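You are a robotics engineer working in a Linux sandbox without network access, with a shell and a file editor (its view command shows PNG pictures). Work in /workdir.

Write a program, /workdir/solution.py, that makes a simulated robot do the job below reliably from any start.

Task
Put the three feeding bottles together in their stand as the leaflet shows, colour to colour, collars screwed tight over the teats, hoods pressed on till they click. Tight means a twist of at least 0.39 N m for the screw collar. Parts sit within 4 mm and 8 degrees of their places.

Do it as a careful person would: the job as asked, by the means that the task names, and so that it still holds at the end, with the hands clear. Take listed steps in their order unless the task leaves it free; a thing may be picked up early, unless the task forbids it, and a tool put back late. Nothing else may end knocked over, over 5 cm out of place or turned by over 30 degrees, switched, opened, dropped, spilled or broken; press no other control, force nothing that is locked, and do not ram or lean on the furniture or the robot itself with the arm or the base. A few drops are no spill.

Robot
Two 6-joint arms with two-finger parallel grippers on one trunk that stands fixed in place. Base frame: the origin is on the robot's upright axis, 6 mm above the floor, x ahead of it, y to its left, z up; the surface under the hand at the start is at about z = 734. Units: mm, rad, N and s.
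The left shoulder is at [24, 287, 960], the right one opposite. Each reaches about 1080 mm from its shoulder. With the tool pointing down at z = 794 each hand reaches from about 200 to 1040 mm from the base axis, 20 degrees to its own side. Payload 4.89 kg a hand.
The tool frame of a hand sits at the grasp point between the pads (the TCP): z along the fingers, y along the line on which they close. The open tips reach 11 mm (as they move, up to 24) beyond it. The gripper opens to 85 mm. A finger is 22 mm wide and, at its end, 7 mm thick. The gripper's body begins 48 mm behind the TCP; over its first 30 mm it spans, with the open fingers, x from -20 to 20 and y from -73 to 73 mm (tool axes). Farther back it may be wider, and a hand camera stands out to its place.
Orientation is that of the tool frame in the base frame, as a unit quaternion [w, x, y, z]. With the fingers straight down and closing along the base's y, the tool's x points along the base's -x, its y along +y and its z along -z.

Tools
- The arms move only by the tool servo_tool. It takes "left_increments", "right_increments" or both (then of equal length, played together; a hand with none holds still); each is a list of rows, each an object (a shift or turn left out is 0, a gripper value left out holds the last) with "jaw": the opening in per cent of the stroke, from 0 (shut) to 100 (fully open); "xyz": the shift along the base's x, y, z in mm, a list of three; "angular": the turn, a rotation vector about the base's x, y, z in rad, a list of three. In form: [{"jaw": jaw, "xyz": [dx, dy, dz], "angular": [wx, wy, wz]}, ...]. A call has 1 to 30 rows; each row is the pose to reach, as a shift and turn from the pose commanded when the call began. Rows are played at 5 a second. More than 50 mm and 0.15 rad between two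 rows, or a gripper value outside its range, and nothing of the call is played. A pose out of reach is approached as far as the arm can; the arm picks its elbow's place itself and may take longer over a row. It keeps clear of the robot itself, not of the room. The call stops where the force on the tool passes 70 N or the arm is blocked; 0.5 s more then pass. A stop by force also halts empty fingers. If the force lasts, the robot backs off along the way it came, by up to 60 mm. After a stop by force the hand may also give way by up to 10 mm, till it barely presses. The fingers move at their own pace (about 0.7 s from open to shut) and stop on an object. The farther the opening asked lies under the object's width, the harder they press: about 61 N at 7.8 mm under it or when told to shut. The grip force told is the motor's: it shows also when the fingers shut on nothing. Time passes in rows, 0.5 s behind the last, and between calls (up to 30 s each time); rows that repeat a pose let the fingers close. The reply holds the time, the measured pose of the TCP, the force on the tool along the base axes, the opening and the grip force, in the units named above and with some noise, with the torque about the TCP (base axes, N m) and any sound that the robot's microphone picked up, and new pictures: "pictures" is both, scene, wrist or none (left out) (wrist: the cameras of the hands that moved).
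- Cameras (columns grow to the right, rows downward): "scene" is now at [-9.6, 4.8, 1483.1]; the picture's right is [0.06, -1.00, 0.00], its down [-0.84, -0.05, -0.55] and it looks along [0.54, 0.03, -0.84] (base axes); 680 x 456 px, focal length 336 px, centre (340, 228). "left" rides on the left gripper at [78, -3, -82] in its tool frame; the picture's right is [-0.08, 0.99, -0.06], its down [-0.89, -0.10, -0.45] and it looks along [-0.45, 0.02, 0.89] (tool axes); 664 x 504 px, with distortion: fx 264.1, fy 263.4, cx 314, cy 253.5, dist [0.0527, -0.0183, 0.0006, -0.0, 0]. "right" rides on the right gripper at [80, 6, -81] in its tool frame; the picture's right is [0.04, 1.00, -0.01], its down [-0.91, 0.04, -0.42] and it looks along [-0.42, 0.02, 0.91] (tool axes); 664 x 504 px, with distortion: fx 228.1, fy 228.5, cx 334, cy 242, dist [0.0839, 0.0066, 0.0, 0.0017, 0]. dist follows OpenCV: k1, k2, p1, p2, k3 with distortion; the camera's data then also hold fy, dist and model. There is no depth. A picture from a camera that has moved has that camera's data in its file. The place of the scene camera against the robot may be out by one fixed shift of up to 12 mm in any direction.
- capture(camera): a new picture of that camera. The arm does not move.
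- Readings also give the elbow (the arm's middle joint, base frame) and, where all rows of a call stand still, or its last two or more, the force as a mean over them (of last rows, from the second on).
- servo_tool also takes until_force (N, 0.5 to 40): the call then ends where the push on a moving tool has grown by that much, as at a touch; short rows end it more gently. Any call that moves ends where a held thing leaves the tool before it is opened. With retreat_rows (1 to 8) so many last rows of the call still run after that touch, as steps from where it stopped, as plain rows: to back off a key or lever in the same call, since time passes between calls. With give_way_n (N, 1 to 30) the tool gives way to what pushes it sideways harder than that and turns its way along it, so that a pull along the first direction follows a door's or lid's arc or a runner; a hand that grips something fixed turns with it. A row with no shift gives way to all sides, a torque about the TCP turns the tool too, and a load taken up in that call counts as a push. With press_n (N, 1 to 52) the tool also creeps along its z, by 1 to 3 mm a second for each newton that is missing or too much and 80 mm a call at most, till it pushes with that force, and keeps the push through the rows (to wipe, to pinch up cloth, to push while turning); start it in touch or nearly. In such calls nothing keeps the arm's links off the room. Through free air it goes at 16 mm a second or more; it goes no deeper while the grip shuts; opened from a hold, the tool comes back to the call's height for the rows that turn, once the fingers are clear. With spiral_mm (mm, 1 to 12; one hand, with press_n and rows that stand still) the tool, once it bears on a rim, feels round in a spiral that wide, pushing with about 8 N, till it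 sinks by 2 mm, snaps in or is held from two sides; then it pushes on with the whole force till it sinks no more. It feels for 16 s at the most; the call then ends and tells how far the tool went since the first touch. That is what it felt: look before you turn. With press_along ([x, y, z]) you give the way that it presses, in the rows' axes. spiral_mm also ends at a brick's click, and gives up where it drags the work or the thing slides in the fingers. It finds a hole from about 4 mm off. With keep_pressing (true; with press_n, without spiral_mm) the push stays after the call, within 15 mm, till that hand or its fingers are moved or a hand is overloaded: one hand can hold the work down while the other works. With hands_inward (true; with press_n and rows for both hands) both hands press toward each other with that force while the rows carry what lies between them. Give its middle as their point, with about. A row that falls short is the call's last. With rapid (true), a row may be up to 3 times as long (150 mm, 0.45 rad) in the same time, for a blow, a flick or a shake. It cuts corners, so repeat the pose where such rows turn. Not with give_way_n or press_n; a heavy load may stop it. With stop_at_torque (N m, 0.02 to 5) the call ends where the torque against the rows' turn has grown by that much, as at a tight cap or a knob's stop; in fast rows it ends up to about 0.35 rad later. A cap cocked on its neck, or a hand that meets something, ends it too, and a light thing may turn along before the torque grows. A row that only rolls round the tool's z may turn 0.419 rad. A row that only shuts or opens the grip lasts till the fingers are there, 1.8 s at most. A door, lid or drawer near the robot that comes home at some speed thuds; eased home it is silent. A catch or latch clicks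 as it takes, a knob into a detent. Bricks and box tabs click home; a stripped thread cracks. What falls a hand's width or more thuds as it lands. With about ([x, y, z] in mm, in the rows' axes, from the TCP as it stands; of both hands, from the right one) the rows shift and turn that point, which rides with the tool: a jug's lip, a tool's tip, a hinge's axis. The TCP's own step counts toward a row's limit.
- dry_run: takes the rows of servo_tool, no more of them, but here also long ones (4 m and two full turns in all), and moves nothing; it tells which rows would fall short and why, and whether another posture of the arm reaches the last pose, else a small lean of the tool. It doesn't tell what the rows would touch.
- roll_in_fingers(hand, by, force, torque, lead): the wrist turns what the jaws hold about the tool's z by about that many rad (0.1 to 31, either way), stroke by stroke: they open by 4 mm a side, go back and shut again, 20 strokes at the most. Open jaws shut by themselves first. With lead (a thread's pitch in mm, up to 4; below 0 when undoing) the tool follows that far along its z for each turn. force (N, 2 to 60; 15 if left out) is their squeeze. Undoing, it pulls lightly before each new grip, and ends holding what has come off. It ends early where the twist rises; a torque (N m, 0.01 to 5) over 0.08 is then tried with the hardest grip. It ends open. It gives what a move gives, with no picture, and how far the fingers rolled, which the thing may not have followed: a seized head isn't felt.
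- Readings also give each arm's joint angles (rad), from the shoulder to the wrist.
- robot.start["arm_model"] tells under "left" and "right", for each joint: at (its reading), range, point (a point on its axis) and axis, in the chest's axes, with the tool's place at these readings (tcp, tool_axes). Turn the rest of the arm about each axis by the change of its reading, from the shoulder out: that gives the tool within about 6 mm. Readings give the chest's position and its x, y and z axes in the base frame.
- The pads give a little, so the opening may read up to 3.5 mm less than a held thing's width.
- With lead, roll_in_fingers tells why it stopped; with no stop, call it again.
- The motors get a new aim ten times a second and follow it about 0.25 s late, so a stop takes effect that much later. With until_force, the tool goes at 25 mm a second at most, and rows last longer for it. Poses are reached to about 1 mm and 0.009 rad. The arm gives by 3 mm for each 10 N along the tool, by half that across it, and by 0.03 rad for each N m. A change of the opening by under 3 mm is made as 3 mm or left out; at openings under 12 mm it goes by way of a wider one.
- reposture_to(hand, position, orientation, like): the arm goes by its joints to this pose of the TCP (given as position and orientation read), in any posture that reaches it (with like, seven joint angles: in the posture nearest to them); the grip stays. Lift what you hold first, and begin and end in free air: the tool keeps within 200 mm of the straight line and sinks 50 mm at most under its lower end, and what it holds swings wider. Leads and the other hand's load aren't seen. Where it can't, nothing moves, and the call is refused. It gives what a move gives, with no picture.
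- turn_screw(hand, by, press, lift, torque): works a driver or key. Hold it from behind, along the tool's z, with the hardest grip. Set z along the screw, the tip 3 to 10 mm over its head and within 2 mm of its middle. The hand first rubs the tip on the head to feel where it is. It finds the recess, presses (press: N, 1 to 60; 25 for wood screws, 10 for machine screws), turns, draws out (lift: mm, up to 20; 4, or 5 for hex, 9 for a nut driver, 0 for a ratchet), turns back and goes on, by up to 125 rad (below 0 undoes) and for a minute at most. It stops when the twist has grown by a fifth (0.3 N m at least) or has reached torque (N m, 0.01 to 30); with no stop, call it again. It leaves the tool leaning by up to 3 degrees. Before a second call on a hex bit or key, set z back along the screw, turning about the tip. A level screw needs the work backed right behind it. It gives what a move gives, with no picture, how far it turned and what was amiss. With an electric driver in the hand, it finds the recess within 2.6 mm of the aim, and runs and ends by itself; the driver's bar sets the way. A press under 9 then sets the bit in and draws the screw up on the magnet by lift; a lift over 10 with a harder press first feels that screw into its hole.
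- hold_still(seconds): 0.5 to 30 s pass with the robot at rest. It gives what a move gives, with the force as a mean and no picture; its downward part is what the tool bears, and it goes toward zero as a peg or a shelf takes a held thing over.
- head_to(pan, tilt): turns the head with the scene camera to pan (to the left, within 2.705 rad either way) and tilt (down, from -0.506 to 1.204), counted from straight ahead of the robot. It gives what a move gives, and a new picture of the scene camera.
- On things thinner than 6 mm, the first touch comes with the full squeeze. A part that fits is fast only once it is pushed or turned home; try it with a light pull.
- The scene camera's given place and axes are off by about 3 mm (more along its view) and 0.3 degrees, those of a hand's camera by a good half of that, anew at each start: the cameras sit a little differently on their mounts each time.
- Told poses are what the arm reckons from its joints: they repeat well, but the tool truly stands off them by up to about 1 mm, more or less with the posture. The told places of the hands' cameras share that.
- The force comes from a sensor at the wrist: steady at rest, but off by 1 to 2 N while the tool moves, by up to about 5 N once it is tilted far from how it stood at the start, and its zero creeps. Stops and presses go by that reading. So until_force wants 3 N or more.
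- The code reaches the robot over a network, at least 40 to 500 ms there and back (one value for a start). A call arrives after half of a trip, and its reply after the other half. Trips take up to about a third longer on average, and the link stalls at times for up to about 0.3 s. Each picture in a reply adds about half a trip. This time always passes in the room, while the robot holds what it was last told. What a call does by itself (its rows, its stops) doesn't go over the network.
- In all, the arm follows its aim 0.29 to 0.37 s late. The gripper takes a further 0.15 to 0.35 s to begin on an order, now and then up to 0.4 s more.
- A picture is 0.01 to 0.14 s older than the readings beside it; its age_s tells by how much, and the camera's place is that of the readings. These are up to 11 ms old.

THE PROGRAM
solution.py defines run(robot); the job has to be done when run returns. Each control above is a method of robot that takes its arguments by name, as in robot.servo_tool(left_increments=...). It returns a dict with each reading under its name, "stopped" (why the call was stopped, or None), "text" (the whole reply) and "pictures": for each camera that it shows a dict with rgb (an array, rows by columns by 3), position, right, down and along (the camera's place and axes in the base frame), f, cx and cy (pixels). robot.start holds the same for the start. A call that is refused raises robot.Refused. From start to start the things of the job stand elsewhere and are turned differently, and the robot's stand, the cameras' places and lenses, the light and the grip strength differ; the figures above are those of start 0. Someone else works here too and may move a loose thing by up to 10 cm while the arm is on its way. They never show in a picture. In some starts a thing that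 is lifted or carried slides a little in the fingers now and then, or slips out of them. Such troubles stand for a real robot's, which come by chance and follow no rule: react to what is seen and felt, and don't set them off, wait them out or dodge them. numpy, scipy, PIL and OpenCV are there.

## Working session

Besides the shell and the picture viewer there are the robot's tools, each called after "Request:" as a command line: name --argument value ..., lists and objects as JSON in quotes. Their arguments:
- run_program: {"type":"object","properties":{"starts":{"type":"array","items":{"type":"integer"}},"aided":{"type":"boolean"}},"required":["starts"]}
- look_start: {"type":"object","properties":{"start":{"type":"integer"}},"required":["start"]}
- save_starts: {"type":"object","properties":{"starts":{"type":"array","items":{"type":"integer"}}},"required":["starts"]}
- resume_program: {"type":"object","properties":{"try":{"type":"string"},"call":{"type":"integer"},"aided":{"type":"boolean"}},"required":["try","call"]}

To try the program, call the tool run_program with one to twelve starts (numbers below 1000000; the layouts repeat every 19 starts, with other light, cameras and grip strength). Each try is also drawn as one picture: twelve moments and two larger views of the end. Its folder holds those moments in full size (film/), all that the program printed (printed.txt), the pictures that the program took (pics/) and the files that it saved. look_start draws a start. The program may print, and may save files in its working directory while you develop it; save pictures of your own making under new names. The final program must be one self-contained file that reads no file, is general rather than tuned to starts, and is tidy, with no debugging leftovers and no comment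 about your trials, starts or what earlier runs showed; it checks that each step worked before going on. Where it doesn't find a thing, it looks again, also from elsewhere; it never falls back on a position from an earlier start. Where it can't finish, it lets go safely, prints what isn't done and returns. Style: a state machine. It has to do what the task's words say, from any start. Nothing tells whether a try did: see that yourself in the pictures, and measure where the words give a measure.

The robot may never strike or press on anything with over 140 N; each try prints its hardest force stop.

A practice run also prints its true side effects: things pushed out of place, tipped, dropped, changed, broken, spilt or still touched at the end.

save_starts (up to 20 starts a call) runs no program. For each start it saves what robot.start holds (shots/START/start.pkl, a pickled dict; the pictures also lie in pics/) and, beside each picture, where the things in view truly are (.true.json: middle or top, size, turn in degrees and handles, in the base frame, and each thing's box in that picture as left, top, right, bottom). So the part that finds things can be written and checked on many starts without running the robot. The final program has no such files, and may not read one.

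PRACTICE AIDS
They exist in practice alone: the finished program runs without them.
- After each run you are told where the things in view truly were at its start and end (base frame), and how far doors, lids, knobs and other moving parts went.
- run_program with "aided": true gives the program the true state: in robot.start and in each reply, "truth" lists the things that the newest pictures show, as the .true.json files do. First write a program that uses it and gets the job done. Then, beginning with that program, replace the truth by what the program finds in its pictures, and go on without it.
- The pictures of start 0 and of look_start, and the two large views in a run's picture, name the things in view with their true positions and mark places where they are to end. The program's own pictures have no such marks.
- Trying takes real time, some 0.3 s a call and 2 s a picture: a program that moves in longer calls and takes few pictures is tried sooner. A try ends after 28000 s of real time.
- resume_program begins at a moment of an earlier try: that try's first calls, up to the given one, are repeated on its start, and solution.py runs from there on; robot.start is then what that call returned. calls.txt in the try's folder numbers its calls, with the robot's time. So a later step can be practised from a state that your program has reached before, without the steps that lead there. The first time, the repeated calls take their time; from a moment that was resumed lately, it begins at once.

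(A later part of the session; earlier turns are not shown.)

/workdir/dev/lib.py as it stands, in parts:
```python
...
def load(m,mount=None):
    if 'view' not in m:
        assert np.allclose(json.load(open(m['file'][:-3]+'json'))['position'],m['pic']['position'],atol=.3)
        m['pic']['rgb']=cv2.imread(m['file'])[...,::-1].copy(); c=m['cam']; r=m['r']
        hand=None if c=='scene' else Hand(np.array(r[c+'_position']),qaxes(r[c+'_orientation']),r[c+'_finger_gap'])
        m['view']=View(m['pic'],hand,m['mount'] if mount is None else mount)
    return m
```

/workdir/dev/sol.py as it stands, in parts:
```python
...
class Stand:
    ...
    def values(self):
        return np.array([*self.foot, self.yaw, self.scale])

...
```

Request:
run_program --starts '[205,232,249,271,292,304,326,348,369,391]' --aided false

```text
start 205: the program ran to its end; ended at 1382 s after 610 calls; force stops 0; side effects: none; picture: runs/021_start205/film.png
truly, at the start (base frame, mm): bottle stand middle [383.0, 0.0, 747.0], turned 86.0 degrees; feeding bottle middle [627.0, 105.0, 778.0], turned 105.0 degrees; latex teat middle [500.0, -465.0, 756.0], turned 80.0 degrees; feeding bottle middle [449.0, 244.0, 778.0], turned 162.0 degrees; latex teat middle [540.0, 76.0, 756.0], turned 111.0 degrees; feeding bottle middle [438.0, 406.0, 778.0], turned 30.0 degrees; latex teat middle [691.0, -291.0, 756.0], turned 43.0 degrees; screw collar middle [428.0, -313.0, 745.0], turned 126.0 degrees; teat hood middle [367.0, 304.0, 756.0], turned 170.0 degrees; screw collar middle [549.0, -163.0, 745.0], turned -122.0 degrees; teat hood middle [521.0, 286.0, 756.0], turned -47.0 degrees; screw collar middle [541.0, -367.0, 745.0], turned 38.0 degrees; teat hood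 middle [519.0, -42.0, 756.0], turned -155.0 degrees; bottle leaflet middle [807.0, 74.0, 875.0], turned -82.0 degrees
truly, at the end (base frame, mm): bottle stand middle [384.0, 0.0, 747.0], turned 86.0 degrees; feeding bottle middle [375.0, -82.0, 784.0], turned 73.0 degrees; feeding bottle middle [380.0, 2.0, 784.0], turned 126.0 degrees; feeding bottle middle [385.0, 84.0, 784.0], turned -17.0 degrees; screw collar middle [375.0, -82.0, 828.0], turned 106.0 degrees; teat hood middle [375.0, -82.0, 855.0], turned 122.0 degrees; screw collar middle [380.0, 2.0, 828.0], turned -98.0 degrees; teat hood middle [380.0, 2.0, 855.0], turned -50.0 degrees; screw collar middle [385.0, 84.0, 828.0], turned 112.0 degrees; teat hood middle [385.0, 84.0, 855.0], turned -152.0 degrees
pick: the fingers missed the bottle
seat: the pink collar is not where it should be
Done.

start 232: the program ran to its end; ended at 1234 s after 542 calls; force stops 0; side effects: none; picture: runs/021_start232/film.png
truly, at the start (base frame, mm): bottle stand middle [657.0, -140.0, 751.0], turned -109.0 degrees; feeding bottle middle [733.0, 100.0, 784.0], turned -146.0 degrees; latex teat middle [453.0, -23.0, 760.0], turned 135.0 degrees; feeding bottle middle [527.0, 330.0, 784.0], turned 97.0 degrees; latex teat middle [554.0, 193.0, 760.0], turned -141.0 degrees; feeding bottle middle [636.0, 40.0, 784.0], turned -5.0 degrees; latex teat middle [624.0, -521.0, 760.0], turned -151.0 degrees; screw collar middle [485.0, -264.0, 749.0], turned 72.0 degrees; teat hood middle [643.0, -424.0, 760.0], turned 63.0 degrees; screw collar middle [421.0, -137.0, 749.0], turned -118.0 degrees; teat hood middle [468.0, 74.0, 760.0], turned -120.0 degrees; screw collar middle [377.0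, -270.0, 749.0], turned 112.0 degrees; teat hood middle [485.0, -168.0, 760.0], turned -3.0 degrees; bottle leaflet middle [890.0, -197.0, 880.0], turned -93.0 degrees
truly, at the end (base frame, mm): bottle stand middle [657.0, -140.0, 751.0], turned -109.0 degrees; feeding bottle middle [690.0, -58.0, 790.0], turned -150.0 degrees; latex teat middle [690.0, -58.0, 853.0], turned 103.0 degrees; feeding bottle middle [663.0, -140.0, 790.0], turned 33.0 degrees; latex teat middle [664.0, -141.0, 853.0], turned -169.0 degrees; feeding bottle middle [634.0, -224.0, 790.0], turned -54.0 degrees; latex teat middle [635.0, -224.0, 853.0], turned -95.0 degrees; screw collar middle [690.0, -58.0, 837.0], turned 61.0 degrees; teat hood middle [690.0, -58.0, 865.0], turned 104.0 degrees; screw collar middle [663.0, -140.0, 837.0], turned -70.0 degrees; teat hood middle [663.0, -140.0, 865.0], turned -139.0 degrees; screw collar middle [634.0, -224.0, 837.0], turned 167.0 degrees; teat hood middle [634.0, -224.0, 865.0], turned -29.0 degrees
Done.

start 249: the program ran to its end; ended at 970 s after 554 calls; force stops 0; side effects: none; picture: runs/021_start249/film.png
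truly, at the start (base frame, mm): bottle stand middle [762.0, -149.0, 749.0], turned -80.0 degrees; feeding bottle middle [855.0, 15.0, 781.0], turned -166.0 degrees; latex teat middle [617.0, 53.0, 758.0], turned -78.0 degrees; feeding bottle middle [725.0, 44.0, 781.0], turned 98.0 degrees; latex teat middle [647.0, -110.0, 758.0], turned 95.0 degrees; feeding bottle middle [675.0, 263.0, 781.0], turned 8.0 degrees; latex teat middle [641.0, 180.0, 758.0], turned 65.0 degrees; screw collar middle [763.0, -343.0, 747.0], turned 164.0 degrees; teat hood middle [703.0, -420.0, 758.0], turned -5.0 degrees; screw collar middle [628.0, -268.0, 747.0], turned -42.0 degrees; teat hood middle [733.0, -511.0, 758.0], turned 72.0 degrees; screw collar middle [822.0, -559.0, 747.0], turned -120.0 degrees; teat hood middle [557.0, 249.0, 758.0], turned -88.0 degrees
truly, at the end (base frame, mm): bottle stand middle [762.0, -149.0, 749.0], turned -80.0 degrees; feeding bottle middle [751.0, -64.0, 787.0], turned 168.0 degrees; latex teat middle [766.0, -148.0, 848.0], turned -103.0 degrees; feeding bottle middle [765.0, -148.0, 787.0], turned 84.0 degrees; latex teat middle [751.0, -64.0, 848.0], turned 131.0 degrees; feeding bottle middle [779.0, -232.0, 787.0], turned -57.0 degrees; latex teat middle [779.0, -231.0, 848.0], turned -3.0 degrees; screw collar middle [751.0, -64.0, 832.0], turned 174.0 degrees; teat hood middle [661.0, 178.0, 758.0], turned 38.0 degrees; screw collar middle [765.0, -148.0, 837.0], turned 13.0 degrees; teat hood middle [733.0, -511.0, 758.0], turned 72.0 degrees; screw collar middle [779.0, -232.0, 837.0], turned -140.0 degrees; teat hood middle [557.0, 249.0, 758.0], turned -88.0 degrees
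Not done: tighten (blue), tighten (green), hood (pink), hood (blue), hood (green), click (pink), click (blue), click (green)

start 271: the program ran to its end; ended at 2091 s after 933 calls; force stops 0; side effects: none; picture: runs/021_start271/film.png
truly, at the start (base frame, mm): bottle stand middle [628.0, 132.0, 749.0], turned 72.0 degrees; feeding bottle middle [775.0, 97.0, 785.0], turned 61.0 degrees; latex teat middle [351.0, -336.0, 759.0], turned 92.0 degrees; feeding bottle middle [700.0, 314.0, 785.0], turned -12.0 degrees; latex teat middle [493.0, 205.0, 759.0], turned 156.0 degrees; feeding bottle middle [497.0, 69.0, 785.0], turned -41.0 degrees; latex teat middle [468.0, -68.0, 759.0], turned 86.0 degrees; screw collar middle [530.0, -126.0, 746.0], turned 76.0 degrees; teat hood middle [607.0, -284.0, 759.0], turned -73.0 degrees; screw collar middle [539.0, -331.0, 746.0], turned 26.0 degrees; teat hood middle [623.0, 373.0, 759.0], turned -28.0 degrees; screw collar middle [392.0, -123.0, 746.0], turned -69.0 degrees; teat hood middle [662.0, -158.0, 759.0], turned -158.0 degrees; bottle leaflet middle [935.0, -51.0, 877.0], turned -105.0 degrees
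truly, at the end (base frame, mm): bottle stand middle [614.0, 78.0, 749.0], turned 72.0 degrees; feeding bottle middle [561.0, -56.0, 803.0], turned -58.0 degrees; latex teat middle [547.0, -103.0, 754.0], turned -176.0 degrees; feeding bottle middle [814.0, 18.0, 763.0], turned -5.0 degrees; latex teat middle [810.0, -51.0, 764.0], turned 175.0 degrees; feeding bottle middle [636.0, 170.0, 791.0], turned -6.0 degrees; screw collar middle [551.0, -91.0, 766.0], turned 12.0 degrees; teat hood middle [607.0, -284.0, 759.0], turned -73.0 degrees; screw collar middle [811.0, -33.0, 763.0], turned 179.0 degrees; teat hood middle [463.0, -198.0, 759.0], turned 107.0 degrees; screw collar middle [636.0, 170.0, 843.0], turned -140.0 degrees; teat hood middle [636.0, 170.0, 874.0], turned -123.0 degrees
hold: the green collar is not where it should be
seat: the blue collar is not where it should be
seat: the blue collar is not where it should be
inspect: the left hand was stopped on its way down
seat: the blue collar is not where it should be
seat: the blue collar is not where it should be
seat: the blue collar is not where it should be
seat: the blue collar is not where it should be
seat: the blue collar is not where it should be
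seat: the blue collar is not where it should be
seat: the blue collar is not where it should be
seat: the blue collar is not where it should be
seat: the blue collar is not where it should be
seat: the blue collar is not where it should be
seat: the blue collar is not where it should be
Not done: hood (pink), hood (blue), click (pink), click (blue)

start 292: the program ran to its end; ended at 1163 s after 512 calls; force stops 0; side effects: none; picture: runs/021_start292/film.png
truly, at the start (base frame, mm): bottle stand middle [446.0, 81.0, 758.0], turned -76.0 degrees; feeding bottle middle [557.0, 323.0, 793.0], turned -61.0 degrees; latex teat middle [486.0, 451.0, 768.0], turned 32.0 degrees; feeding bottle middle [598.0, 194.0, 793.0], turned -19.0 degrees; latex teat middle [329.0, -124.0, 768.0], turned -55.0 degrees; feeding bottle middle [574.0, 115.0, 793.0], turned -142.0 degrees; latex teat middle [288.0, 161.0, 768.0], turned 117.0 degrees; screw collar middle [462.0, -298.0, 755.0], turned -141.0 degrees; teat hood middle [398.0, -171.0, 768.0], turned 34.0 degrees; screw collar middle [577.0, -222.0, 755.0], turned -12.0 degrees; teat hood middle [332.0, 256.0, 768.0], turned -63.0 degrees; screw collar middle [283.0, -34.0, 755.0], turned -72.0 degrees; teat hood middle [336.0, -365.0, 768.0], turned -82.0 degrees; bottle leaflet middle [789.0, 51.0, 875.0], turned -87.0 degrees
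truly, at the end (base frame, mm): bottle stand middle [447.0, 81.0, 758.0], turned -76.0 degrees; feeding bottle middle [428.0, 175.0, 800.0], turned -71.0 degrees; feeding bottle middle [451.0, 84.0, 800.0], turned -88.0 degrees; latex teat middle [475.0, -10.0, 868.0], turned -37.0 degrees; feeding bottle middle [476.0, -9.0, 800.0], turned -157.0 degrees; screw collar middle [428.0, 175.0, 850.0], turned -157.0 degrees; teat hood middle [428.0, 175.0, 881.0], turned 70.0 degrees; screw collar middle [451.0, 84.0, 851.0], turned -9.0 degrees; teat hood middle [451.0, 84.0, 881.0], turned -79.0 degrees; screw collar middle [476.0, -9.0, 851.0], turned -88.0 degrees; teat hood middle [476.0, -9.0, 881.0], turned -8.0 degrees
pick: the fingers missed the teat
Done.

start 304: the program ran to its end; ended at 1245 s after 526 calls; force stops 0; side effects: none; picture: runs/021_start304/film.png
truly, at the start (base frame, mm): bottle stand middle [534.0, 12.0, 748.0], turned 172.0 degrees; feeding bottle middle [672.0, 296.0, 782.0], turned -142.0 degrees; latex teat middle [550.0, 357.0, 757.0], turned -112.0 degrees; feeding bottle middle [339.0, 105.0, 782.0], turned 34.0 degrees; latex teat middle [301.0, -246.0, 757.0], turned 156.0 degrees; feeding bottle middle [439.0, 453.0, 782.0], turned -79.0 degrees; latex teat middle [424.0, 200.0, 757.0], turned -118.0 degrees; screw collar middle [291.0, -327.0, 745.0], turned -127.0 degrees; teat hood middle [617.0, 125.0, 757.0], turned -6.0 degrees; screw collar middle [552.0, -280.0, 745.0], turned 87.0 degrees; teat hood middle [414.0, -285.0, 757.0], turned -34.0 degrees; screw collar middle [580.0, -211.0, 745.0], turned 10.0 degrees; teat hood middle [408.0, -178.0, 757.0], turned 141.0 degrees; bottle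 leaflet middle [840.0, 25.0, 866.0], turned -105.0 degrees
truly, at the end (base frame, mm): bottle stand middle [535.0, 12.0, 748.0], turned 172.0 degrees; feeding bottle middle [623.0, -6.0, 788.0], turned -175.0 degrees; latex teat middle [444.0, 18.0, 854.0], turned -160.0 degrees; feeding bottle middle [534.0, 7.0, 788.0], turned 30.0 degrees; latex teat middle [624.0, -6.0, 854.0], turned 139.0 degrees; feeding bottle middle [444.0, 19.0, 788.0], turned -142.0 degrees; latex teat middle [533.0, 6.0, 854.0], turned -138.0 degrees; screw collar middle [623.0, -6.0, 837.0], turned 105.0 degrees; teat hood middle [623.0, -6.0, 866.0], turned -22.0 degrees; screw collar middle [534.0, 7.0, 837.0], turned -23.0 degrees; teat hood middle [534.0, 7.0, 866.0], turned 3.0 degrees; screw collar middle [444.0, 19.0, 837.0], turned -146.0 degrees; teat hood middle [444.0, 19.0, 866.0], turned 147.0 degrees
Done.

start 326: the program ran to its end; ended at 1115 s after 503 calls; force stops 0; side effects: none; picture: runs/021_start326/film.png
truly, at the start (base frame, mm): bottle stand middle [562.0, -122.0, 758.0], turned -43.0 degrees; feeding bottle middle [475.0, 310.0, 793.0], turned 0.0 degrees; latex teat middle [421.0, 153.0, 768.0], turned -149.0 degrees; feeding bottle middle [650.0, 335.0, 793.0], turned -18.0 degrees; latex teat middle [399.0, 18.0, 768.0], turned 3.0 degrees; feeding bottle middle [685.0, 70.0, 793.0], turned -169.0 degrees; latex teat middle [726.0, 208.0, 768.0], turned -48.0 degrees; screw collar middle [428.0, -299.0, 756.0], turned 140.0 degrees; teat hood middle [366.0, -438.0, 768.0], turned -15.0 degrees; screw collar middle [338.0, -296.0, 756.0], turned -51.0 degrees; teat hood middle [489.0, -556.0, 768.0], turned 143.0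 degrees; screw collar middle [555.0, -369.0, 756.0], turned 53.0 degrees; teat hood middle [514.0, 170.0, 768.0], turned 124.0 degrees; bottle leaflet middle [847.0, -181.0, 876.0], turned -104.0 degrees
truly, at the end (base frame, mm): bottle stand middle [564.0, -122.0, 758.0], turned -43.0 degrees; feeding bottle middle [496.0, -56.0, 800.0], turned -43.0 degrees; latex teat middle [635.0, -183.0, 867.0], turned 176.0 degrees; feeding bottle middle [566.0, -117.0, 800.0], turned -58.0 degrees; latex teat middle [566.0, -118.0, 867.0], turned -7.0 degrees; feeding bottle middle [635.0, -182.0, 800.0], turned 162.0 degrees; screw collar middle [496.0, -56.0, 850.0], turned -175.0 degrees; teat hood middle [496.0, -56.0, 880.0], turned 17.0 degrees; screw collar middle [566.0, -117.0, 850.0], turned -24.0 degrees; teat hood middle [566.0, -117.0, 880.0], turned 176.0 degrees; screw collar middle [635.0, -182.0, 850.0], turned 100.0 degrees; teat hood middle [635.0, -182.0, 880.0], turned 81.0 degrees
Done.

start 348: the program ran to its end; ended at 1177 s after 583 calls; force stops 0; side effects: none; picture: runs/021_start348/film.png
truly, at the start (base frame, mm): bottle stand middle [463.0, -178.0, 747.0], turned -110.0 degrees; feeding bottle middle [524.0, 260.0, 780.0], turned -93.0 degrees; latex teat middle [384.0, -351.0, 756.0], turned -85.0 degrees; feeding bottle middle [627.0, 129.0, 780.0], turned -140.0 degrees; latex teat middle [569.0, -2.0, 756.0], turned 87.0 degrees; feeding bottle middle [480.0, 94.0, 780.0], turned -148.0 degrees; latex teat middle [372.0, 46.0, 756.0], turned -167.0 degrees; screw collar middle [339.0, -263.0, 745.0], turned -118.0 degrees; teat hood middle [586.0, -281.0, 756.0], turned 156.0 degrees; screw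 collar middle [402.0, -56.0, 745.0], turned -175.0 degrees; teat hood middle [619.0, -204.0, 756.0], turned -34.0 degrees; screw collar middle [375.0, -535.0, 745.0], turned 39.0 degrees; teat hood middle [721.0, 167.0, 756.0], turned -95.0 degrees; bottle leaflet middle [812.0, -135.0, 872.0], turned -96.0 degrees
truly, at the end (base frame, mm): bottle stand middle [464.0, -178.0, 747.0], turned -110.0 degrees; feeding bottle middle [499.0, -98.0, 785.0], turned -158.0 degrees; feeding bottle middle [470.0, -179.0, 785.0], turned -168.0 degrees; feeding bottle middle [440.0, -262.0, 785.0], turned 176.0 degrees; screw collar middle [499.0, -98.0, 832.0], turned -173.0 degrees; teat hood middle [499.0, -98.0, 860.0], turned -105.0 degrees; screw collar middle [470.0, -179.0, 832.0], turned 142.0 degrees; teat hood middle [470.0, -179.0, 860.0], turned -38.0 degrees; screw collar middle [440.0, -262.0, 832.0], turned 19.0 degrees; teat hood middle [440.0, -262.0, 860.0], turned -144.0 degrees
pick: the pink hood is not where it was
Done.

start 369: the program ran to its end; ended at 1166 s after 500 calls; force stops 0; side effects: none; picture: runs/021_start369/film.png
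truly, at the start (base frame, mm): bottle stand middle [656.0, -30.0, 758.0], turned -84.0 degrees; feeding bottle middle [492.0, 143.0, 790.0], turned 89.0 degrees; latex teat middle [503.0, -264.0, 767.0], turned 103.0 degrees; feeding bottle middle [543.0, 319.0, 790.0], turned 58.0 degrees; latex teat middle [433.0, 176.0, 767.0], turned 63.0 degrees; feeding bottle middle [419.0, -117.0, 790.0], turned -124.0 degrees; latex teat middle [474.0, -41.0, 767.0], turned -63.0 degrees; screw collar middle [623.0, -431.0, 755.0], turned -33.0 degrees; teat hood middle [410.0, -290.0, 766.0], turned -157.0 degrees; screw collar middle [493.0, -534.0, 755.0], turned -164.0 degrees; teat hood middle [491.0, 218.0, 766.0], turned -32.0 degrees; screw collar middle [466.0, -342.0, 755.0], turned 7.0 degrees; teat hood middle [661.0, -283.0, 766.0], turned 92.0 degrees
truly, at the end (base frame, mm): bottle stand middle [658.0, -30.0, 758.0], turned -84.0 degrees; feeding bottle middle [653.0, 58.0, 796.0], turned 96.0 degrees; latex teat middle [654.0, 58.0, 859.0], turned 149.0 degrees; feeding bottle middle [664.0, -29.0, 796.0], turned 29.0 degrees; latex teat middle [664.0, -29.0, 859.0], turned 20.0 degrees; feeding bottle middle [673.0, -117.0, 796.0], turned -119.0 degrees; latex teat middle [673.0, -117.0, 859.0], turned -71.0 degrees; screw collar middle [653.0, 58.0, 843.0], turned -9.0 degrees; teat hood middle [653.0, 58.0, 870.0], turned -129.0 degrees; screw collar middle [664.0, -29.0, 843.0], turned -115.0 degrees; teat hood middle [664.0, -29.0, 870.0], turned -27.0 degrees; screw collar middle [673.0, -117.0, 843.0], turned 16.0 degrees; teat hood middle [673.0, -117.0, 870.0], turned 121.0 degrees
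Done.

start 391: the program ran to its end; ended at 557 s after 259 calls; force stops 0; side effects: none; picture: runs/021_start391/film.png
truly, at the start (base frame, mm): bottle stand middle [510.0, -2.0, 756.0], turned 1.0 degrees; feeding bottle middle [757.0, -26.0, 787.0], turned -96.0 degrees; latex teat middle [676.0, -185.0, 765.0], turned -98.0 degrees; feeding bottle middle [552.0, 163.0, 787.0], turned -120.0 degrees; latex teat middle [494.0, -439.0, 765.0], turned -154.0 degrees; feeding bottle middle [489.0, 303.0, 787.0], turned -64.0 degrees; latex teat middle [589.0, -343.0, 765.0], turned -140.0 degrees; screw collar middle [509.0, -238.0, 754.0], turned 138.0 degrees; teat hood middle [423.0, 173.0, 764.0], turned -72.0 degrees; screw collar middle [386.0, -239.0, 754.0], turned -82.0 degrees; teat hood middle [527.0, 85.0, 764.0], turned 92.0 degrees; screw collar middle [687.0, -434.0, 754.0], turned -64.0 degrees; teat hood middle [554.0, 363.0, 764.0], turned -5.0 degrees
truly, at the end (base frame, mm): bottle stand middle [510.0, -2.0, 756.0], turned 1.0 degrees; feeding bottle middle [427.0, 1.0, 793.0], turned -111.0 degrees; latex teat middle [506.0, 185.0, 755.0], turned -90.0 degrees; feeding bottle middle [509.0, 3.0, 793.0], turned -127.0 degrees; latex teat middle [494.0, -439.0, 765.0], turned -154.0 degrees; feeding bottle middle [612.0, 202.0, 768.0], turned -91.0 degrees; latex teat middle [589.0, -343.0, 765.0], turned -140.0 degrees; screw collar middle [509.0, -238.0, 754.0], turned 138.0 degrees; teat hood middle [423.0, 173.0, 764.0], turned -72.0 degrees; screw collar middle [386.0, -239.0, 754.0], turned -82.0 degrees; teat hood middle [527.0, 85.0, 764.0], turned 92.0 degrees; screw collar middle [687.0, -434.0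, 754.0], turned -64.0 degrees; teat hood middle [554.0, 363.0, 764.0], turned -5.0 degrees
seat: the amber teat is not where it should be
set_down: the left hand was stopped on its way down
inspect: the left hand was stopped on its way down
inspect: the left hand was stopped on its way down
inspect: the left hand was stopped on its way down
inspect: the left hand was stopped on its way down
inspect: the left hand was stopped on its way down
inspect: the left hand was stopped on its way down
inspect: the left hand was stopped on its way down
inspect: the left hand was stopped on its way down
inspect: the left hand was stopped on its way down
inspect: the left hand was stopped on its way down
inspect: the left hand was stopped on its way down
inspect: the left hand was stopped on its way down
inspect: the left hand was stopped on its way down
inspect: the left hand was stopped on its way down
inspect: the left hand was stopped on its way down
set_down: the left hand was stopped on its way down
Not done: teat (pink), teat (blue), teat (green), collar (pink), collar (blue), collar (green), tighten (pink), tighten (blue), tighten (green), hood (pink), hood (blue), hood (green), click (pink), click (blue), click (green)
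```

```bash
cd /workdir && grep -v '    \. ' runs/021_start249/log.txt | cut -c1-200 | sed -n '/HOLD/,$p' | head -90
```

```text
213 t444 == HOLD tighten pink right
221 t444 plan ('right', array([-40. ,  56. , -14.4]), 1.2000000000000002)
223 t452 stand [ 761.3 -148.   735.9] 0.82
223 t452 locate pink collar [751.6 -63.9 837.6] tilt 0.0  shift [ 0.4 -0.1  0. ] 1.0
227 t466 == TIGHTEN tighten pink right
231 t474 locate pink collar [750.7 -63.1 837.9] tilt 0.0  shift [-0.6  0.7  3.7] 0.81
231 t474 relyaw []
280 t607 nip 0.53 []
281 t608 TWIST 0.53
286 t615 locate pink collar [750.7 -63.5 830.9] tilt 0.0  shift [-0.6  0.3 -3.3] 0.81
286 t615 relyaw []
289 t624 == HOLD tighten blue right
300 t624 plan None
300 t624 == MAKE_ROOM tighten blue right
300 t624 == PICK tighten blue right
304 t638 pose pink hood [ 701.9 -419.5  757.7] tilt 0.0  0.83
307 t645 gripped pitch -0 50.0 [-0.7  0.  27.9] [ 0. -0. -1.]
308 t646 == SET_DOWN tighten blue right
313 t662 == HOLD tighten blue right
324 t662 plan None
324 t662 == MAKE_ROOM tighten blue right
324 t662 == PICK tighten blue right
328 t673 pose pink hood [661.1 177.  757.7] tilt 0.0  0.88
331 t680 gripped pitch -0 50.0 [ 0.3  0.  28.1] [ 0. -0. -1.]
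332 t681 == SET_DOWN tighten blue right
337 t692 == HOLD tighten blue right
348 t692 plan None
348 t692 == MAKE_ROOM tighten blue right
348 t692 == PICK tighten blue right
352 t703 pose pink hood [661.5 177.  757.7] tilt 0.0  0.89
355 t710 gripped pitch -0 49.7 [-0.6 -0.  28. ] [ 0. -0. -1.]
356 t712 == SET_DOWN tighten blue right
361 t722 == HOLD tighten blue right
372 t722 plan None
372 t722 == MAKE_ROOM tighten blue right
372 t722 == PICK tighten blue right
376 t734 pose pink hood [661.5 177.  757.7] tilt 0.0  0.92
379 t741 gripped pitch -0 49.7 [-0.5 -0.  28.2] [ 0. -0. -1.]
380 t742 == SET_DOWN tighten blue right
385 t752 == HOLD tighten blue right
396 t752 plan None
396 t752 == MAKE_ROOM tighten blue right
396 t752 == PICK tighten blue right
400 t764 pose pink hood [661.  177.5 757.7] tilt 0.0  0.88
403 t771 gripped pitch -0 49.7 [-0.5 -0.  28.3] [ 0.  0. -1.]
404 t772 == SET_DOWN tighten blue right
409 t783 == HOLD tighten blue right
420 t783 plan None
420 t783 == MAKE_ROOM tighten blue right
420 t783 == PICK tighten blue right
424 t794 pose pink hood [660.9 177.  757.7] tilt 0.0  0.97
427 t801 gripped pitch -0 49.7 [ 0.1  0.  28.4] [ 0.  0. -1.]
428 t802 == SET_DOWN tighten blue right
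433 t813 == HOLD tighten blue right
444 t813 plan None
444 t813 == MAKE_ROOM tighten blue right
444 t813 == PICK tighten blue right
448 t824 pose pink hood [661.9 176.3 757.7] tilt 0.0  0.88
451 t832 gripped pitch -0 49.7 [-0.3  0.  27.9] [ 0. -0. -1.]
452 t833 == SET_DOWN tighten blue right
457 t843 == HOLD tighten blue right
468 t843 plan None
468 t843 == MAKE_ROOM tighten blue right
468 t843 == PICK tighten blue right
472 t854 pose pink hood [660.6 177.3 757.7] tilt 0.0  0.87
475 t861 gripped pitch -0 49.7 [-1.  -0.  27.1] [ 0.  0. -1.]
476 t863 == SET_DOWN tighten blue right
481 t873 == HOLD tighten blue right
492 t873 plan None
492 t873 == MAKE_ROOM tighten blue right
492 t873 == PICK tighten blue right
496 t884 pose pink hood [659.8 176.9 757.7] tilt 0.0  0.88
499 t891 gripped pitch -0 49.7 [ 0.2  0.  28.1] [ 0.  0. -1.]
500 t892 == SET_DOWN tighten blue right
505 t902 == HOLD tighten blue right
516 t902 plan None
516 t902 == MAKE_ROOM tighten blue right
516 t902 == PICK tighten blue right
520 t914 pose pink hood [661.6 176.8 757.7] tilt 0.0  0.87
523 t922 gripped pitch -0 49.7 [ 0.5 -0.  28. ] [ 0.  0. -1.]
524 t923 == SET_DOWN tighten blue right
529 t933 == HOLD tighten blue right
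540 t933 plan None
540 t933 == MAKE_ROOM tighten blue right
540 t933 == PICK tighten blue right
544 t946 pose pink hood [661.9 178.  757.7] tilt 0.0  0.93
547 t953 gripped pitch -0 49.7 [ 0.4 -0.  28.4] [ 0.  0. -1.]
548 t954 == SET_DOWN tighten blue right
553 t965 == END tighten blue right
554 t970 cpu 90 TRUTH []
```

View /workdir/runs/021_start249/film.png

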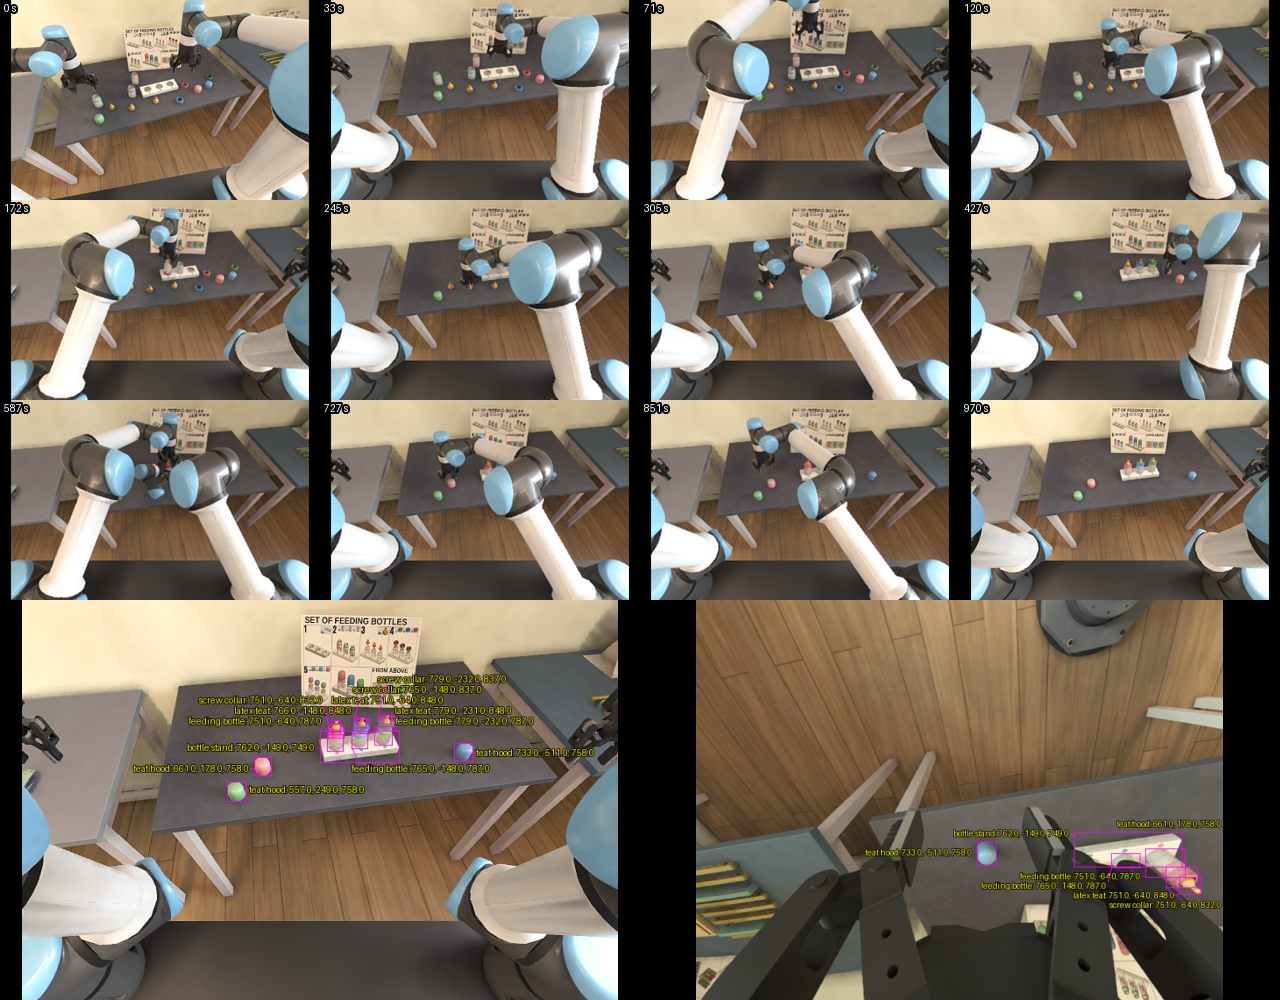

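```bash
cd /workdir && python3 - <<'P'
import pickle
st,rec=pickle.load(open('runs/021_start249/rec.pkl','rb'))
for i in list(range(213,222))+list(range(288,300)):
    n,k,r=rec[i]
    if n=='dry_run':
        print(i+1,list(k),len(list(k.values())[0]),r['text'][:420].replace('\n',' | '))
P
cat dev/t9.py; ls runs | tr '\n' ' '
```

```text
214 ['left_increments'] 17 left hand would fall short: row 10, 11, 12, 13, 14, 15, 16, 17 (row 10: the arm would meet the other arm; short by 38.0 mm and 0.052 rad; another posture of the arm reaches the last pose)
215 ['left_increments'] 16 left hand would fall short: row 10, 11, 12, 13, 14, 15, 16 (row 10: the arm would meet the other arm; short by 18.0 mm and 0.052 rad; another posture of the arm reaches the last pose)
216 ['left_increments'] 16 left hand would fall short: row 10, 11, 12, 13, 14, 15, 16 (row 10: the arm would meet the other arm; short by 4.0 mm and 0.0 rad; another posture of the arm reaches the last pose)
217 ['left_increments'] 16 left hand would fall short: row 10, 11, 12, 13, 14, 15, 16 (row 10: the arm would meet the other arm; short by 26.0 mm and 0.07 rad; another posture of the arm reaches the last pose)
218 ['left_increments'] 16 left hand would fall short: row 10, 11, 12, 13, 14, 15, 16 (row 10: the arm would meet the other arm; short by 7.0 mm and 0.017 rad; another posture of the arm reaches the last pose)
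219 ['left_increments'] 16 left hand would fall short: row 10, 11, 12, 13, 14, 15, 16 (row 10: the arm would meet the other arm; short by 10.0 mm and 0.017 rad; another posture of the arm reaches the last pose)
220 ['left_increments'] 16 left hand would fall short: row 10, 11, 12, 13, 14, 15, 16 (row 10: the arm would meet the other arm; short by 7.0 mm and 0.017 rad; another posture of the arm reaches the last pose)
221 ['right_increments'] 23 every row is in reach
290 ['left_increments'] 24 left hand would fall short: row 23, 24 (row 23: the arm would meet the other arm; short by 4.0 mm and 0.0 rad; no clear posture reaches the last pose from here; it does with the tool turned by [0.052, -0.262, 0.0] rad about the base axes)
291 ['left_increments'] 25 left hand would fall short: row 25 (row 25: the arm would meet the other arm; short by 344.0 mm and 0.0 rad; no clear posture reaches the last pose from here; it does with the tool turned by [-0.14, -0.401, -0.297] rad about the base axes)
292 ['left_increments'] 24 left hand would fall short: row 23, 24 (row 23: the arm would meet the other arm; short by 28.0 mm and 0.035 rad; no clear posture reaches the last pose from here; it does with the tool turned by [-0.105, -0.017, -0.244] rad about the base axes)
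293 ['left_increments'] 24 left hand would fall short: row 23, 24 (row 23: the arm would meet the other arm; short by 4.0 mm and 0.0 rad; no clear posture reaches the last pose from here; it does with the tool turned by [0.052, -0.262, 0.0] rad about the base axes)
294 ['left_increments'] 19 left hand would fall short: row 19 (row 19: the arm would meet the other arm; short by 376.0 mm and 0.017 rad; no clear posture reaches the last pose from here; it does with the tool turned by [0.052, -0.262, 0.0] rad about the base axes)
295 ['left_increments'] 25 left hand would fall short: row 25 (row 25: the arm would meet the other arm; short by 344.0 mm and 0.0 rad; no clear posture reaches the last pose from here; it does with the tool turned by [-0.14, -0.401, -0.297] rad about the base axes)
296 ['left_increments'] 24 left hand would fall short: row 23, 24 (row 23: the arm would meet the other arm; short by 28.0 mm and 0.035 rad; no clear posture reaches the last pose from here; it does with the tool turned by [-0.105, -0.017, -0.244] rad about the base axes)
297 ['left_increments'] 24 left hand would fall short: row 23, 24 (row 23: the arm would meet the other arm; short by 4.0 mm and 0.0 rad; no clear posture reaches the last pose from here; it does with the tool turned by [0.052, -0.262, 0.0] rad about the base axes)
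298 ['left_increments'] 19 left hand would fall short: row 19 (row 19: the arm would meet the other arm; short by 376.0 mm and 0.017 rad; no clear posture reaches the last pose from here; it does with the tool turned by [0.052, -0.262, 0.0] rad about the base axes)
299 ['left_increments'] 24 left hand would fall short: row 23, 24 (row 23: the arm would meet the other arm; short by 28.0 mm and 0.035 rad; no clear posture reaches the last pose from here; it does with the tool turned by [-0.105, -0.017, -0.244] rad about the base axes)
300 ['left_increments'] 25 left hand would fall short: row 25 (row 25: the arm would meet the other arm; short by 344.0 mm and 0.0 rad; no clear posture reaches the last pose from here; it does with the tool turned by [-0.14, -0.401, -0.297] rad about the base axes)
from lib import *
def bench_of(s):
    d=pickle.load(open(f'../shots/{s}/start.pkl','rb')); T=json.load(open(f'../shots/{s}/pics/000_scene.true.json'))['things']; th=T[0]
    b=Bench(); sc=th['size'][0]/280; b.stand=Stand(np.array([*th['centre'][:2],th['foot_top_z'][0]]),np.radians(th['yaw']),sc)
    b.leaflet=find_leaflet(View(d['pictures']['scene']),b.stand)
    b.loose=[Part(KIND[t['name']],'pink',sc,at_height(t['centre'],b.table)) for t in T if t['name'] in KIND]
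    return b,[Arm(None,h,d) for h in('left','right')]
if __name__=='__main__':
  for s in range(19):
    b,arms=bench_of(s); t=time.time()
    b.loose0=[p.foot[:2] for p in b.loose]; g=[max(b.best_grasp(a,p)[0] for a in arms) for p in b.loose]
    b.loose=[p for p in b.loose if p.kind=='hood']; b.progress=dict.fromkeys(COLOURS,3); o=[]
    for c in COLOURS:
        th=b.things(but=b.place('collar',c)); P=b.screwing_plans(arms,c,th)
        if not P: o.append('NONE'); continue
        p=P[0]; sp=p.holder.linkage.spheres(p.hold)
        o.append(f"{len(P)}:{p.holder.side[0]} rel{np.degrees(wrap(p.hold.yaw-p.holder.linkage.azimuth(p.hold))):.0f} p{np.degrees(p.hold.pitch):.0f} room{b.clearance(sp[sp[:,3]>9],th):.0f} sl{p.holder.linkage.slack(p.hold):.0f} btw{min(gap_between(sp,p.turner.linkage.spheres(turning_grasp(b.place('tighten',c),p.yaw-k))) for k in(0,p.stroke/2,p.stroke)):.0f} st{p.stroke:.1f}")
    print(s,'grasp',np.round(min(g)),b.loose0[np.argmin(g)],' | '.join(o),round(time.time()-t,1))
002_start0 003_start0 004_start0 005_start0 006_start0 007_start0 008_start0 009_start0 011_start1 011_start11 011_start15 011_start4 011_start6 011_start7 012_start0 013_start0 014_start0 014_start7 015_start0 015_start11 015_start15 015_start16 015_start2 015_start8 016_start1 016_start3 016_start4 016_start5 017_start10 017_start12 017_start6 017_start9 018_start10 018_start13 018_start14 018_start17 018_start18 018_start57 019_start13 020_start1 020_start18 020_start26 020_start9 021_start205 021_start232 021_start249 021_start271 021_start292 021_start304 021_start326 021_start348 021_start369 021_start391 
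```

```bash
cd /workdir && grep -v '    \. ' runs/021_start271/log.txt | cut -c1-170 | sed -n '/HOLD/,$p' | head -120
```

```text
212 t426 == HOLD tighten pink left
213 t426 plan ('right', array([ 92.2,  62. , 136.9]), 1.6)
216 t435 stand [628.5 131.6 734.5] 0.82
216 t435 locate pink collar [591.4  41.3 850.7] tilt 0.0  shift [-2.2  0.   0. ] 0.97
220 t449 == TIGHTEN tighten pink left
224 t456 locate pink collar [592.7  41.6 850.3] tilt 0.0  shift [-0.9  0.4  3.9] 0.8
224 t456 relyaw []
269 t594 nip 1.17 []
270 t596 TWIST 1.17
275 t602 locate pink collar [592.8  41.8 843.4] tilt 0.0  shift [-0.8  0.6 -3. ] 0.78
275 t602 relyaw []
278 t610 == HOLD tighten blue left
279 t610 plan ('right', array([-17.9,  66. ,  19.6]), 1.6)
281 t616 stand [628.3 130.4 734.5] 0.81
281 t616 locate blue collar [621.9 131.6 850.7] tilt 0.0  shift [-1.4 -0.4  0. ] 1.0
286 t630 == TIGHTEN tighten blue left
290 t637 locate blue collar [622.7 130.7 851.7] tilt 0.0  shift [-0.5 -1.4  5.3] 0.81
290 t637 relyaw []
336 t775 nip 0.85 []
337 t776 TWIST 0.85
342 t782 locate blue collar [623.6 130.9 844.9] tilt 0.0  shift [ 0.4 -1.2 -1.5] 0.8
342 t782 relyaw []
345 t788 == HOLD tighten green left
346 t788 plan ('left', array([ 42.2, -74. ,  95.9]), 1.6)
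350 t799 stand [628.9 131.4 734.5] 0.41
350 t799 !! SETBACK the green collar is not where it should be
350 t799 == RECOVER tighten green left
351 t802 == INSPECT tighten green left
355 t810 stand [607.7  64.7 734.5] 0.87
355 t810 progress pink 4 -> 4 None
357 t813 stand [607.9  64.7 734.5] 0.85
357 t813 progress blue 4 -> 4 None
359 t816 stand [608.2  64.3 734.5] 0.86
359 t816 progress green 3 -> 3 [ 1.  -0.6]
359 t816 == SURVEY tighten green left
372 t839 found pink hood [ 607.3 -285.1  759.4] tilt 0.0  0.96
372 t839 found green hood [ 662.  -159.3  759.4] tilt 0.0  0.96
372 t839 found blue hood [623.2 373.  759.4] tilt 0.0  0.96
372 t839 found 3 of 3 True
372 t839 == HOLD tighten green left
373 t839 plan ('left', array([ 72.7, -74. , 116. ]), 1.6)
376 t856 stand [608.   64.3 734.5] 0.86
376 t856 locate green collar [632.6 157.7 850.7] tilt 0.0  shift [ 0.9 -0.6  0. ] 0.98
380 t871 == TIGHTEN tighten green left
384 t881 locate green collar [632.  157.5 852.2] tilt 0.0  shift [ 0.4 -0.7  5.8] 0.82
384 t881 relyaw []
431 t1023 nip 0.89 []
432 t1025 TWIST 0.89
437 t1031 locate green collar [632.3 158.4 844.1] tilt 0.0  shift [ 0.7  0.2 -2.3] 0.83
437 t1031 relyaw []
440 t1040 == PICK hood green left
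444 t1049 pose green hood [ 662.  -158.9  759.4] tilt 0.0  1.00
447 t1057 gripped pitch -0 55.6 [-0.1 -0.  28.5] [ 0.  0. -1.]
448 t1058 == SEAT hood green left
450 t1062 stand [610.5  65.3 734.5] 0.91
450 t1062 locate green collar [631.6 158.3 843.4] tilt 0.0  shift [-2.7 -1.   0. ] 0.98
450 t1062 inhand (array([ 0.2, -0.1, -0.9]), 'pitch -0.3', '', '0.68')
453 t1067 slid False 0.47 
455 t1072 lowered True [ 1.2  0.1 -0.6] snap
460 t1078 stand [610.4  65.  734.5] 0.77
460 t1078 locate green hood [631.9 157.9 876. ] tilt 0.0  shift [ 0.3 -0.4  0. ] 1.0
460 t1078 == PICK hood blue left
464 t1085 pose blue hood [623.6 373.1 759.4] tilt 0.0  1.00
467 t1092 gripped pitch 0 56.4 [-0.3 -0.  28.6] [ 0.  0. -1.]
468 t1093 == SEAT hood blue left
470 t1098 stand [610.6  65.6 734.5] 0.88
470 t1098 !! SETBACK the blue collar is not where it should be
470 t1098 == RECOVER hood blue left
470 t1098 == INSPECT hood blue left
472 t1102 == SET_DOWN hood blue left
479 t1117 stand [610.9  68.8 734.5] 0.57
479 t1117 progress pink 4 -> 4 None
481 t1120 stand [613.6  77.1 734.5] 0.85
481 t1120 progress blue 4 -> 4 None
483 t1124 stand [613.9  76.9 734.5] 0.8
483 t1124 progress green 6 -> 6 [-2.3 -1.3]
483 t1124 == SURVEY hood blue left
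496 t1147 found pink hood [ 607.4 -285.1  759.4] tilt 0.0  0.96
496 t1147 found blue hood [ 532.8 -165.   759.4] tilt 0.0  0.95
496 t1147 found 2 of 2 True
496 t1147 == PICK hood blue left
501 t1162 pose blue hood [ 532.7 -164.6  759.4] tilt 0.0  1.00
504 t1170 gripped pitch -0 55.9 [-0.5 -0.  28.7] [ 0. -0. -1.]
505 t1171 == SEAT hood blue left
507 t1175 stand [613.8  77.4 734.5] 0.84
507 t1175 !! SETBACK the blue collar is not where it should be
507 t1175 == RECOVER hood blue left
507 t1175 == INSPECT hood blue left
509 t1179 == SET_DOWN hood blue left
512 t1186 !! SETBACK the left hand was stopped on its way down
512 t1186 !! SETBACK the left hand was stopped on its way down
512 t1186 == RECOVER hood blue left
512 t1186 == INSPECT hood blue left
514 t1190 == SET_DOWN hood blue left
521 t1206 stand [613.5  77.7 734.5] 0.86
521 t1206 progress pink 4 -> 4 None
523 t1209 stand [613.8  77.5 734.5] 0.85
523 t1209 progress blue 4 -> 4 None
525 t1212 stand [613.8  77.2 734.5] 0.79
525 t1212 progress green 6 -> 6 [-2.3 -1.3]
525 t1212 == SURVEY hood blue left
538 t1236 found pink hood [ 607.  -285.1  759.4] tilt 0.0  0.96
538 t1236 found blue hood [ 463.9 -196.8  759.4] tilt 0.0  0.96
538 t1236 found 2 of 2 True
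538 t1236 == PICK hood blue left
543 t1251 pose blue hood [ 464.1 -196.3  759.4] tilt 0.0  1.00
546 t1258 gripped pitch -0 56.4 [-0.6  0.  28. ] [ 0.  0. -1.]
547 t1260 == SEAT hood blue left
549 t1264 stand [613.6  77.5 734.5] 0.86
549 t1264 !! SETBACK the blue collar is not where it should be
549 t1264 == RECOVER hood blue left
549 t1264 == INSPECT hood blue left
551 t1267 == SET_DOWN hood blue left
558 t1284 stand [613.8  77.6 734.5] 0.86
558 t1284 progress pink 4 -> 4 None
560 t1286 stand [613.6  77.3 734.5] 0.87
560 t1286 progress blue 4 -> 4 None
562 t1290 stand [613.9  77.2 734.5] 0.8
562 t1290 progress green 6 -> 6 [-2.2 -1.2]
562 t1290 == SURVEY hood blue left
```

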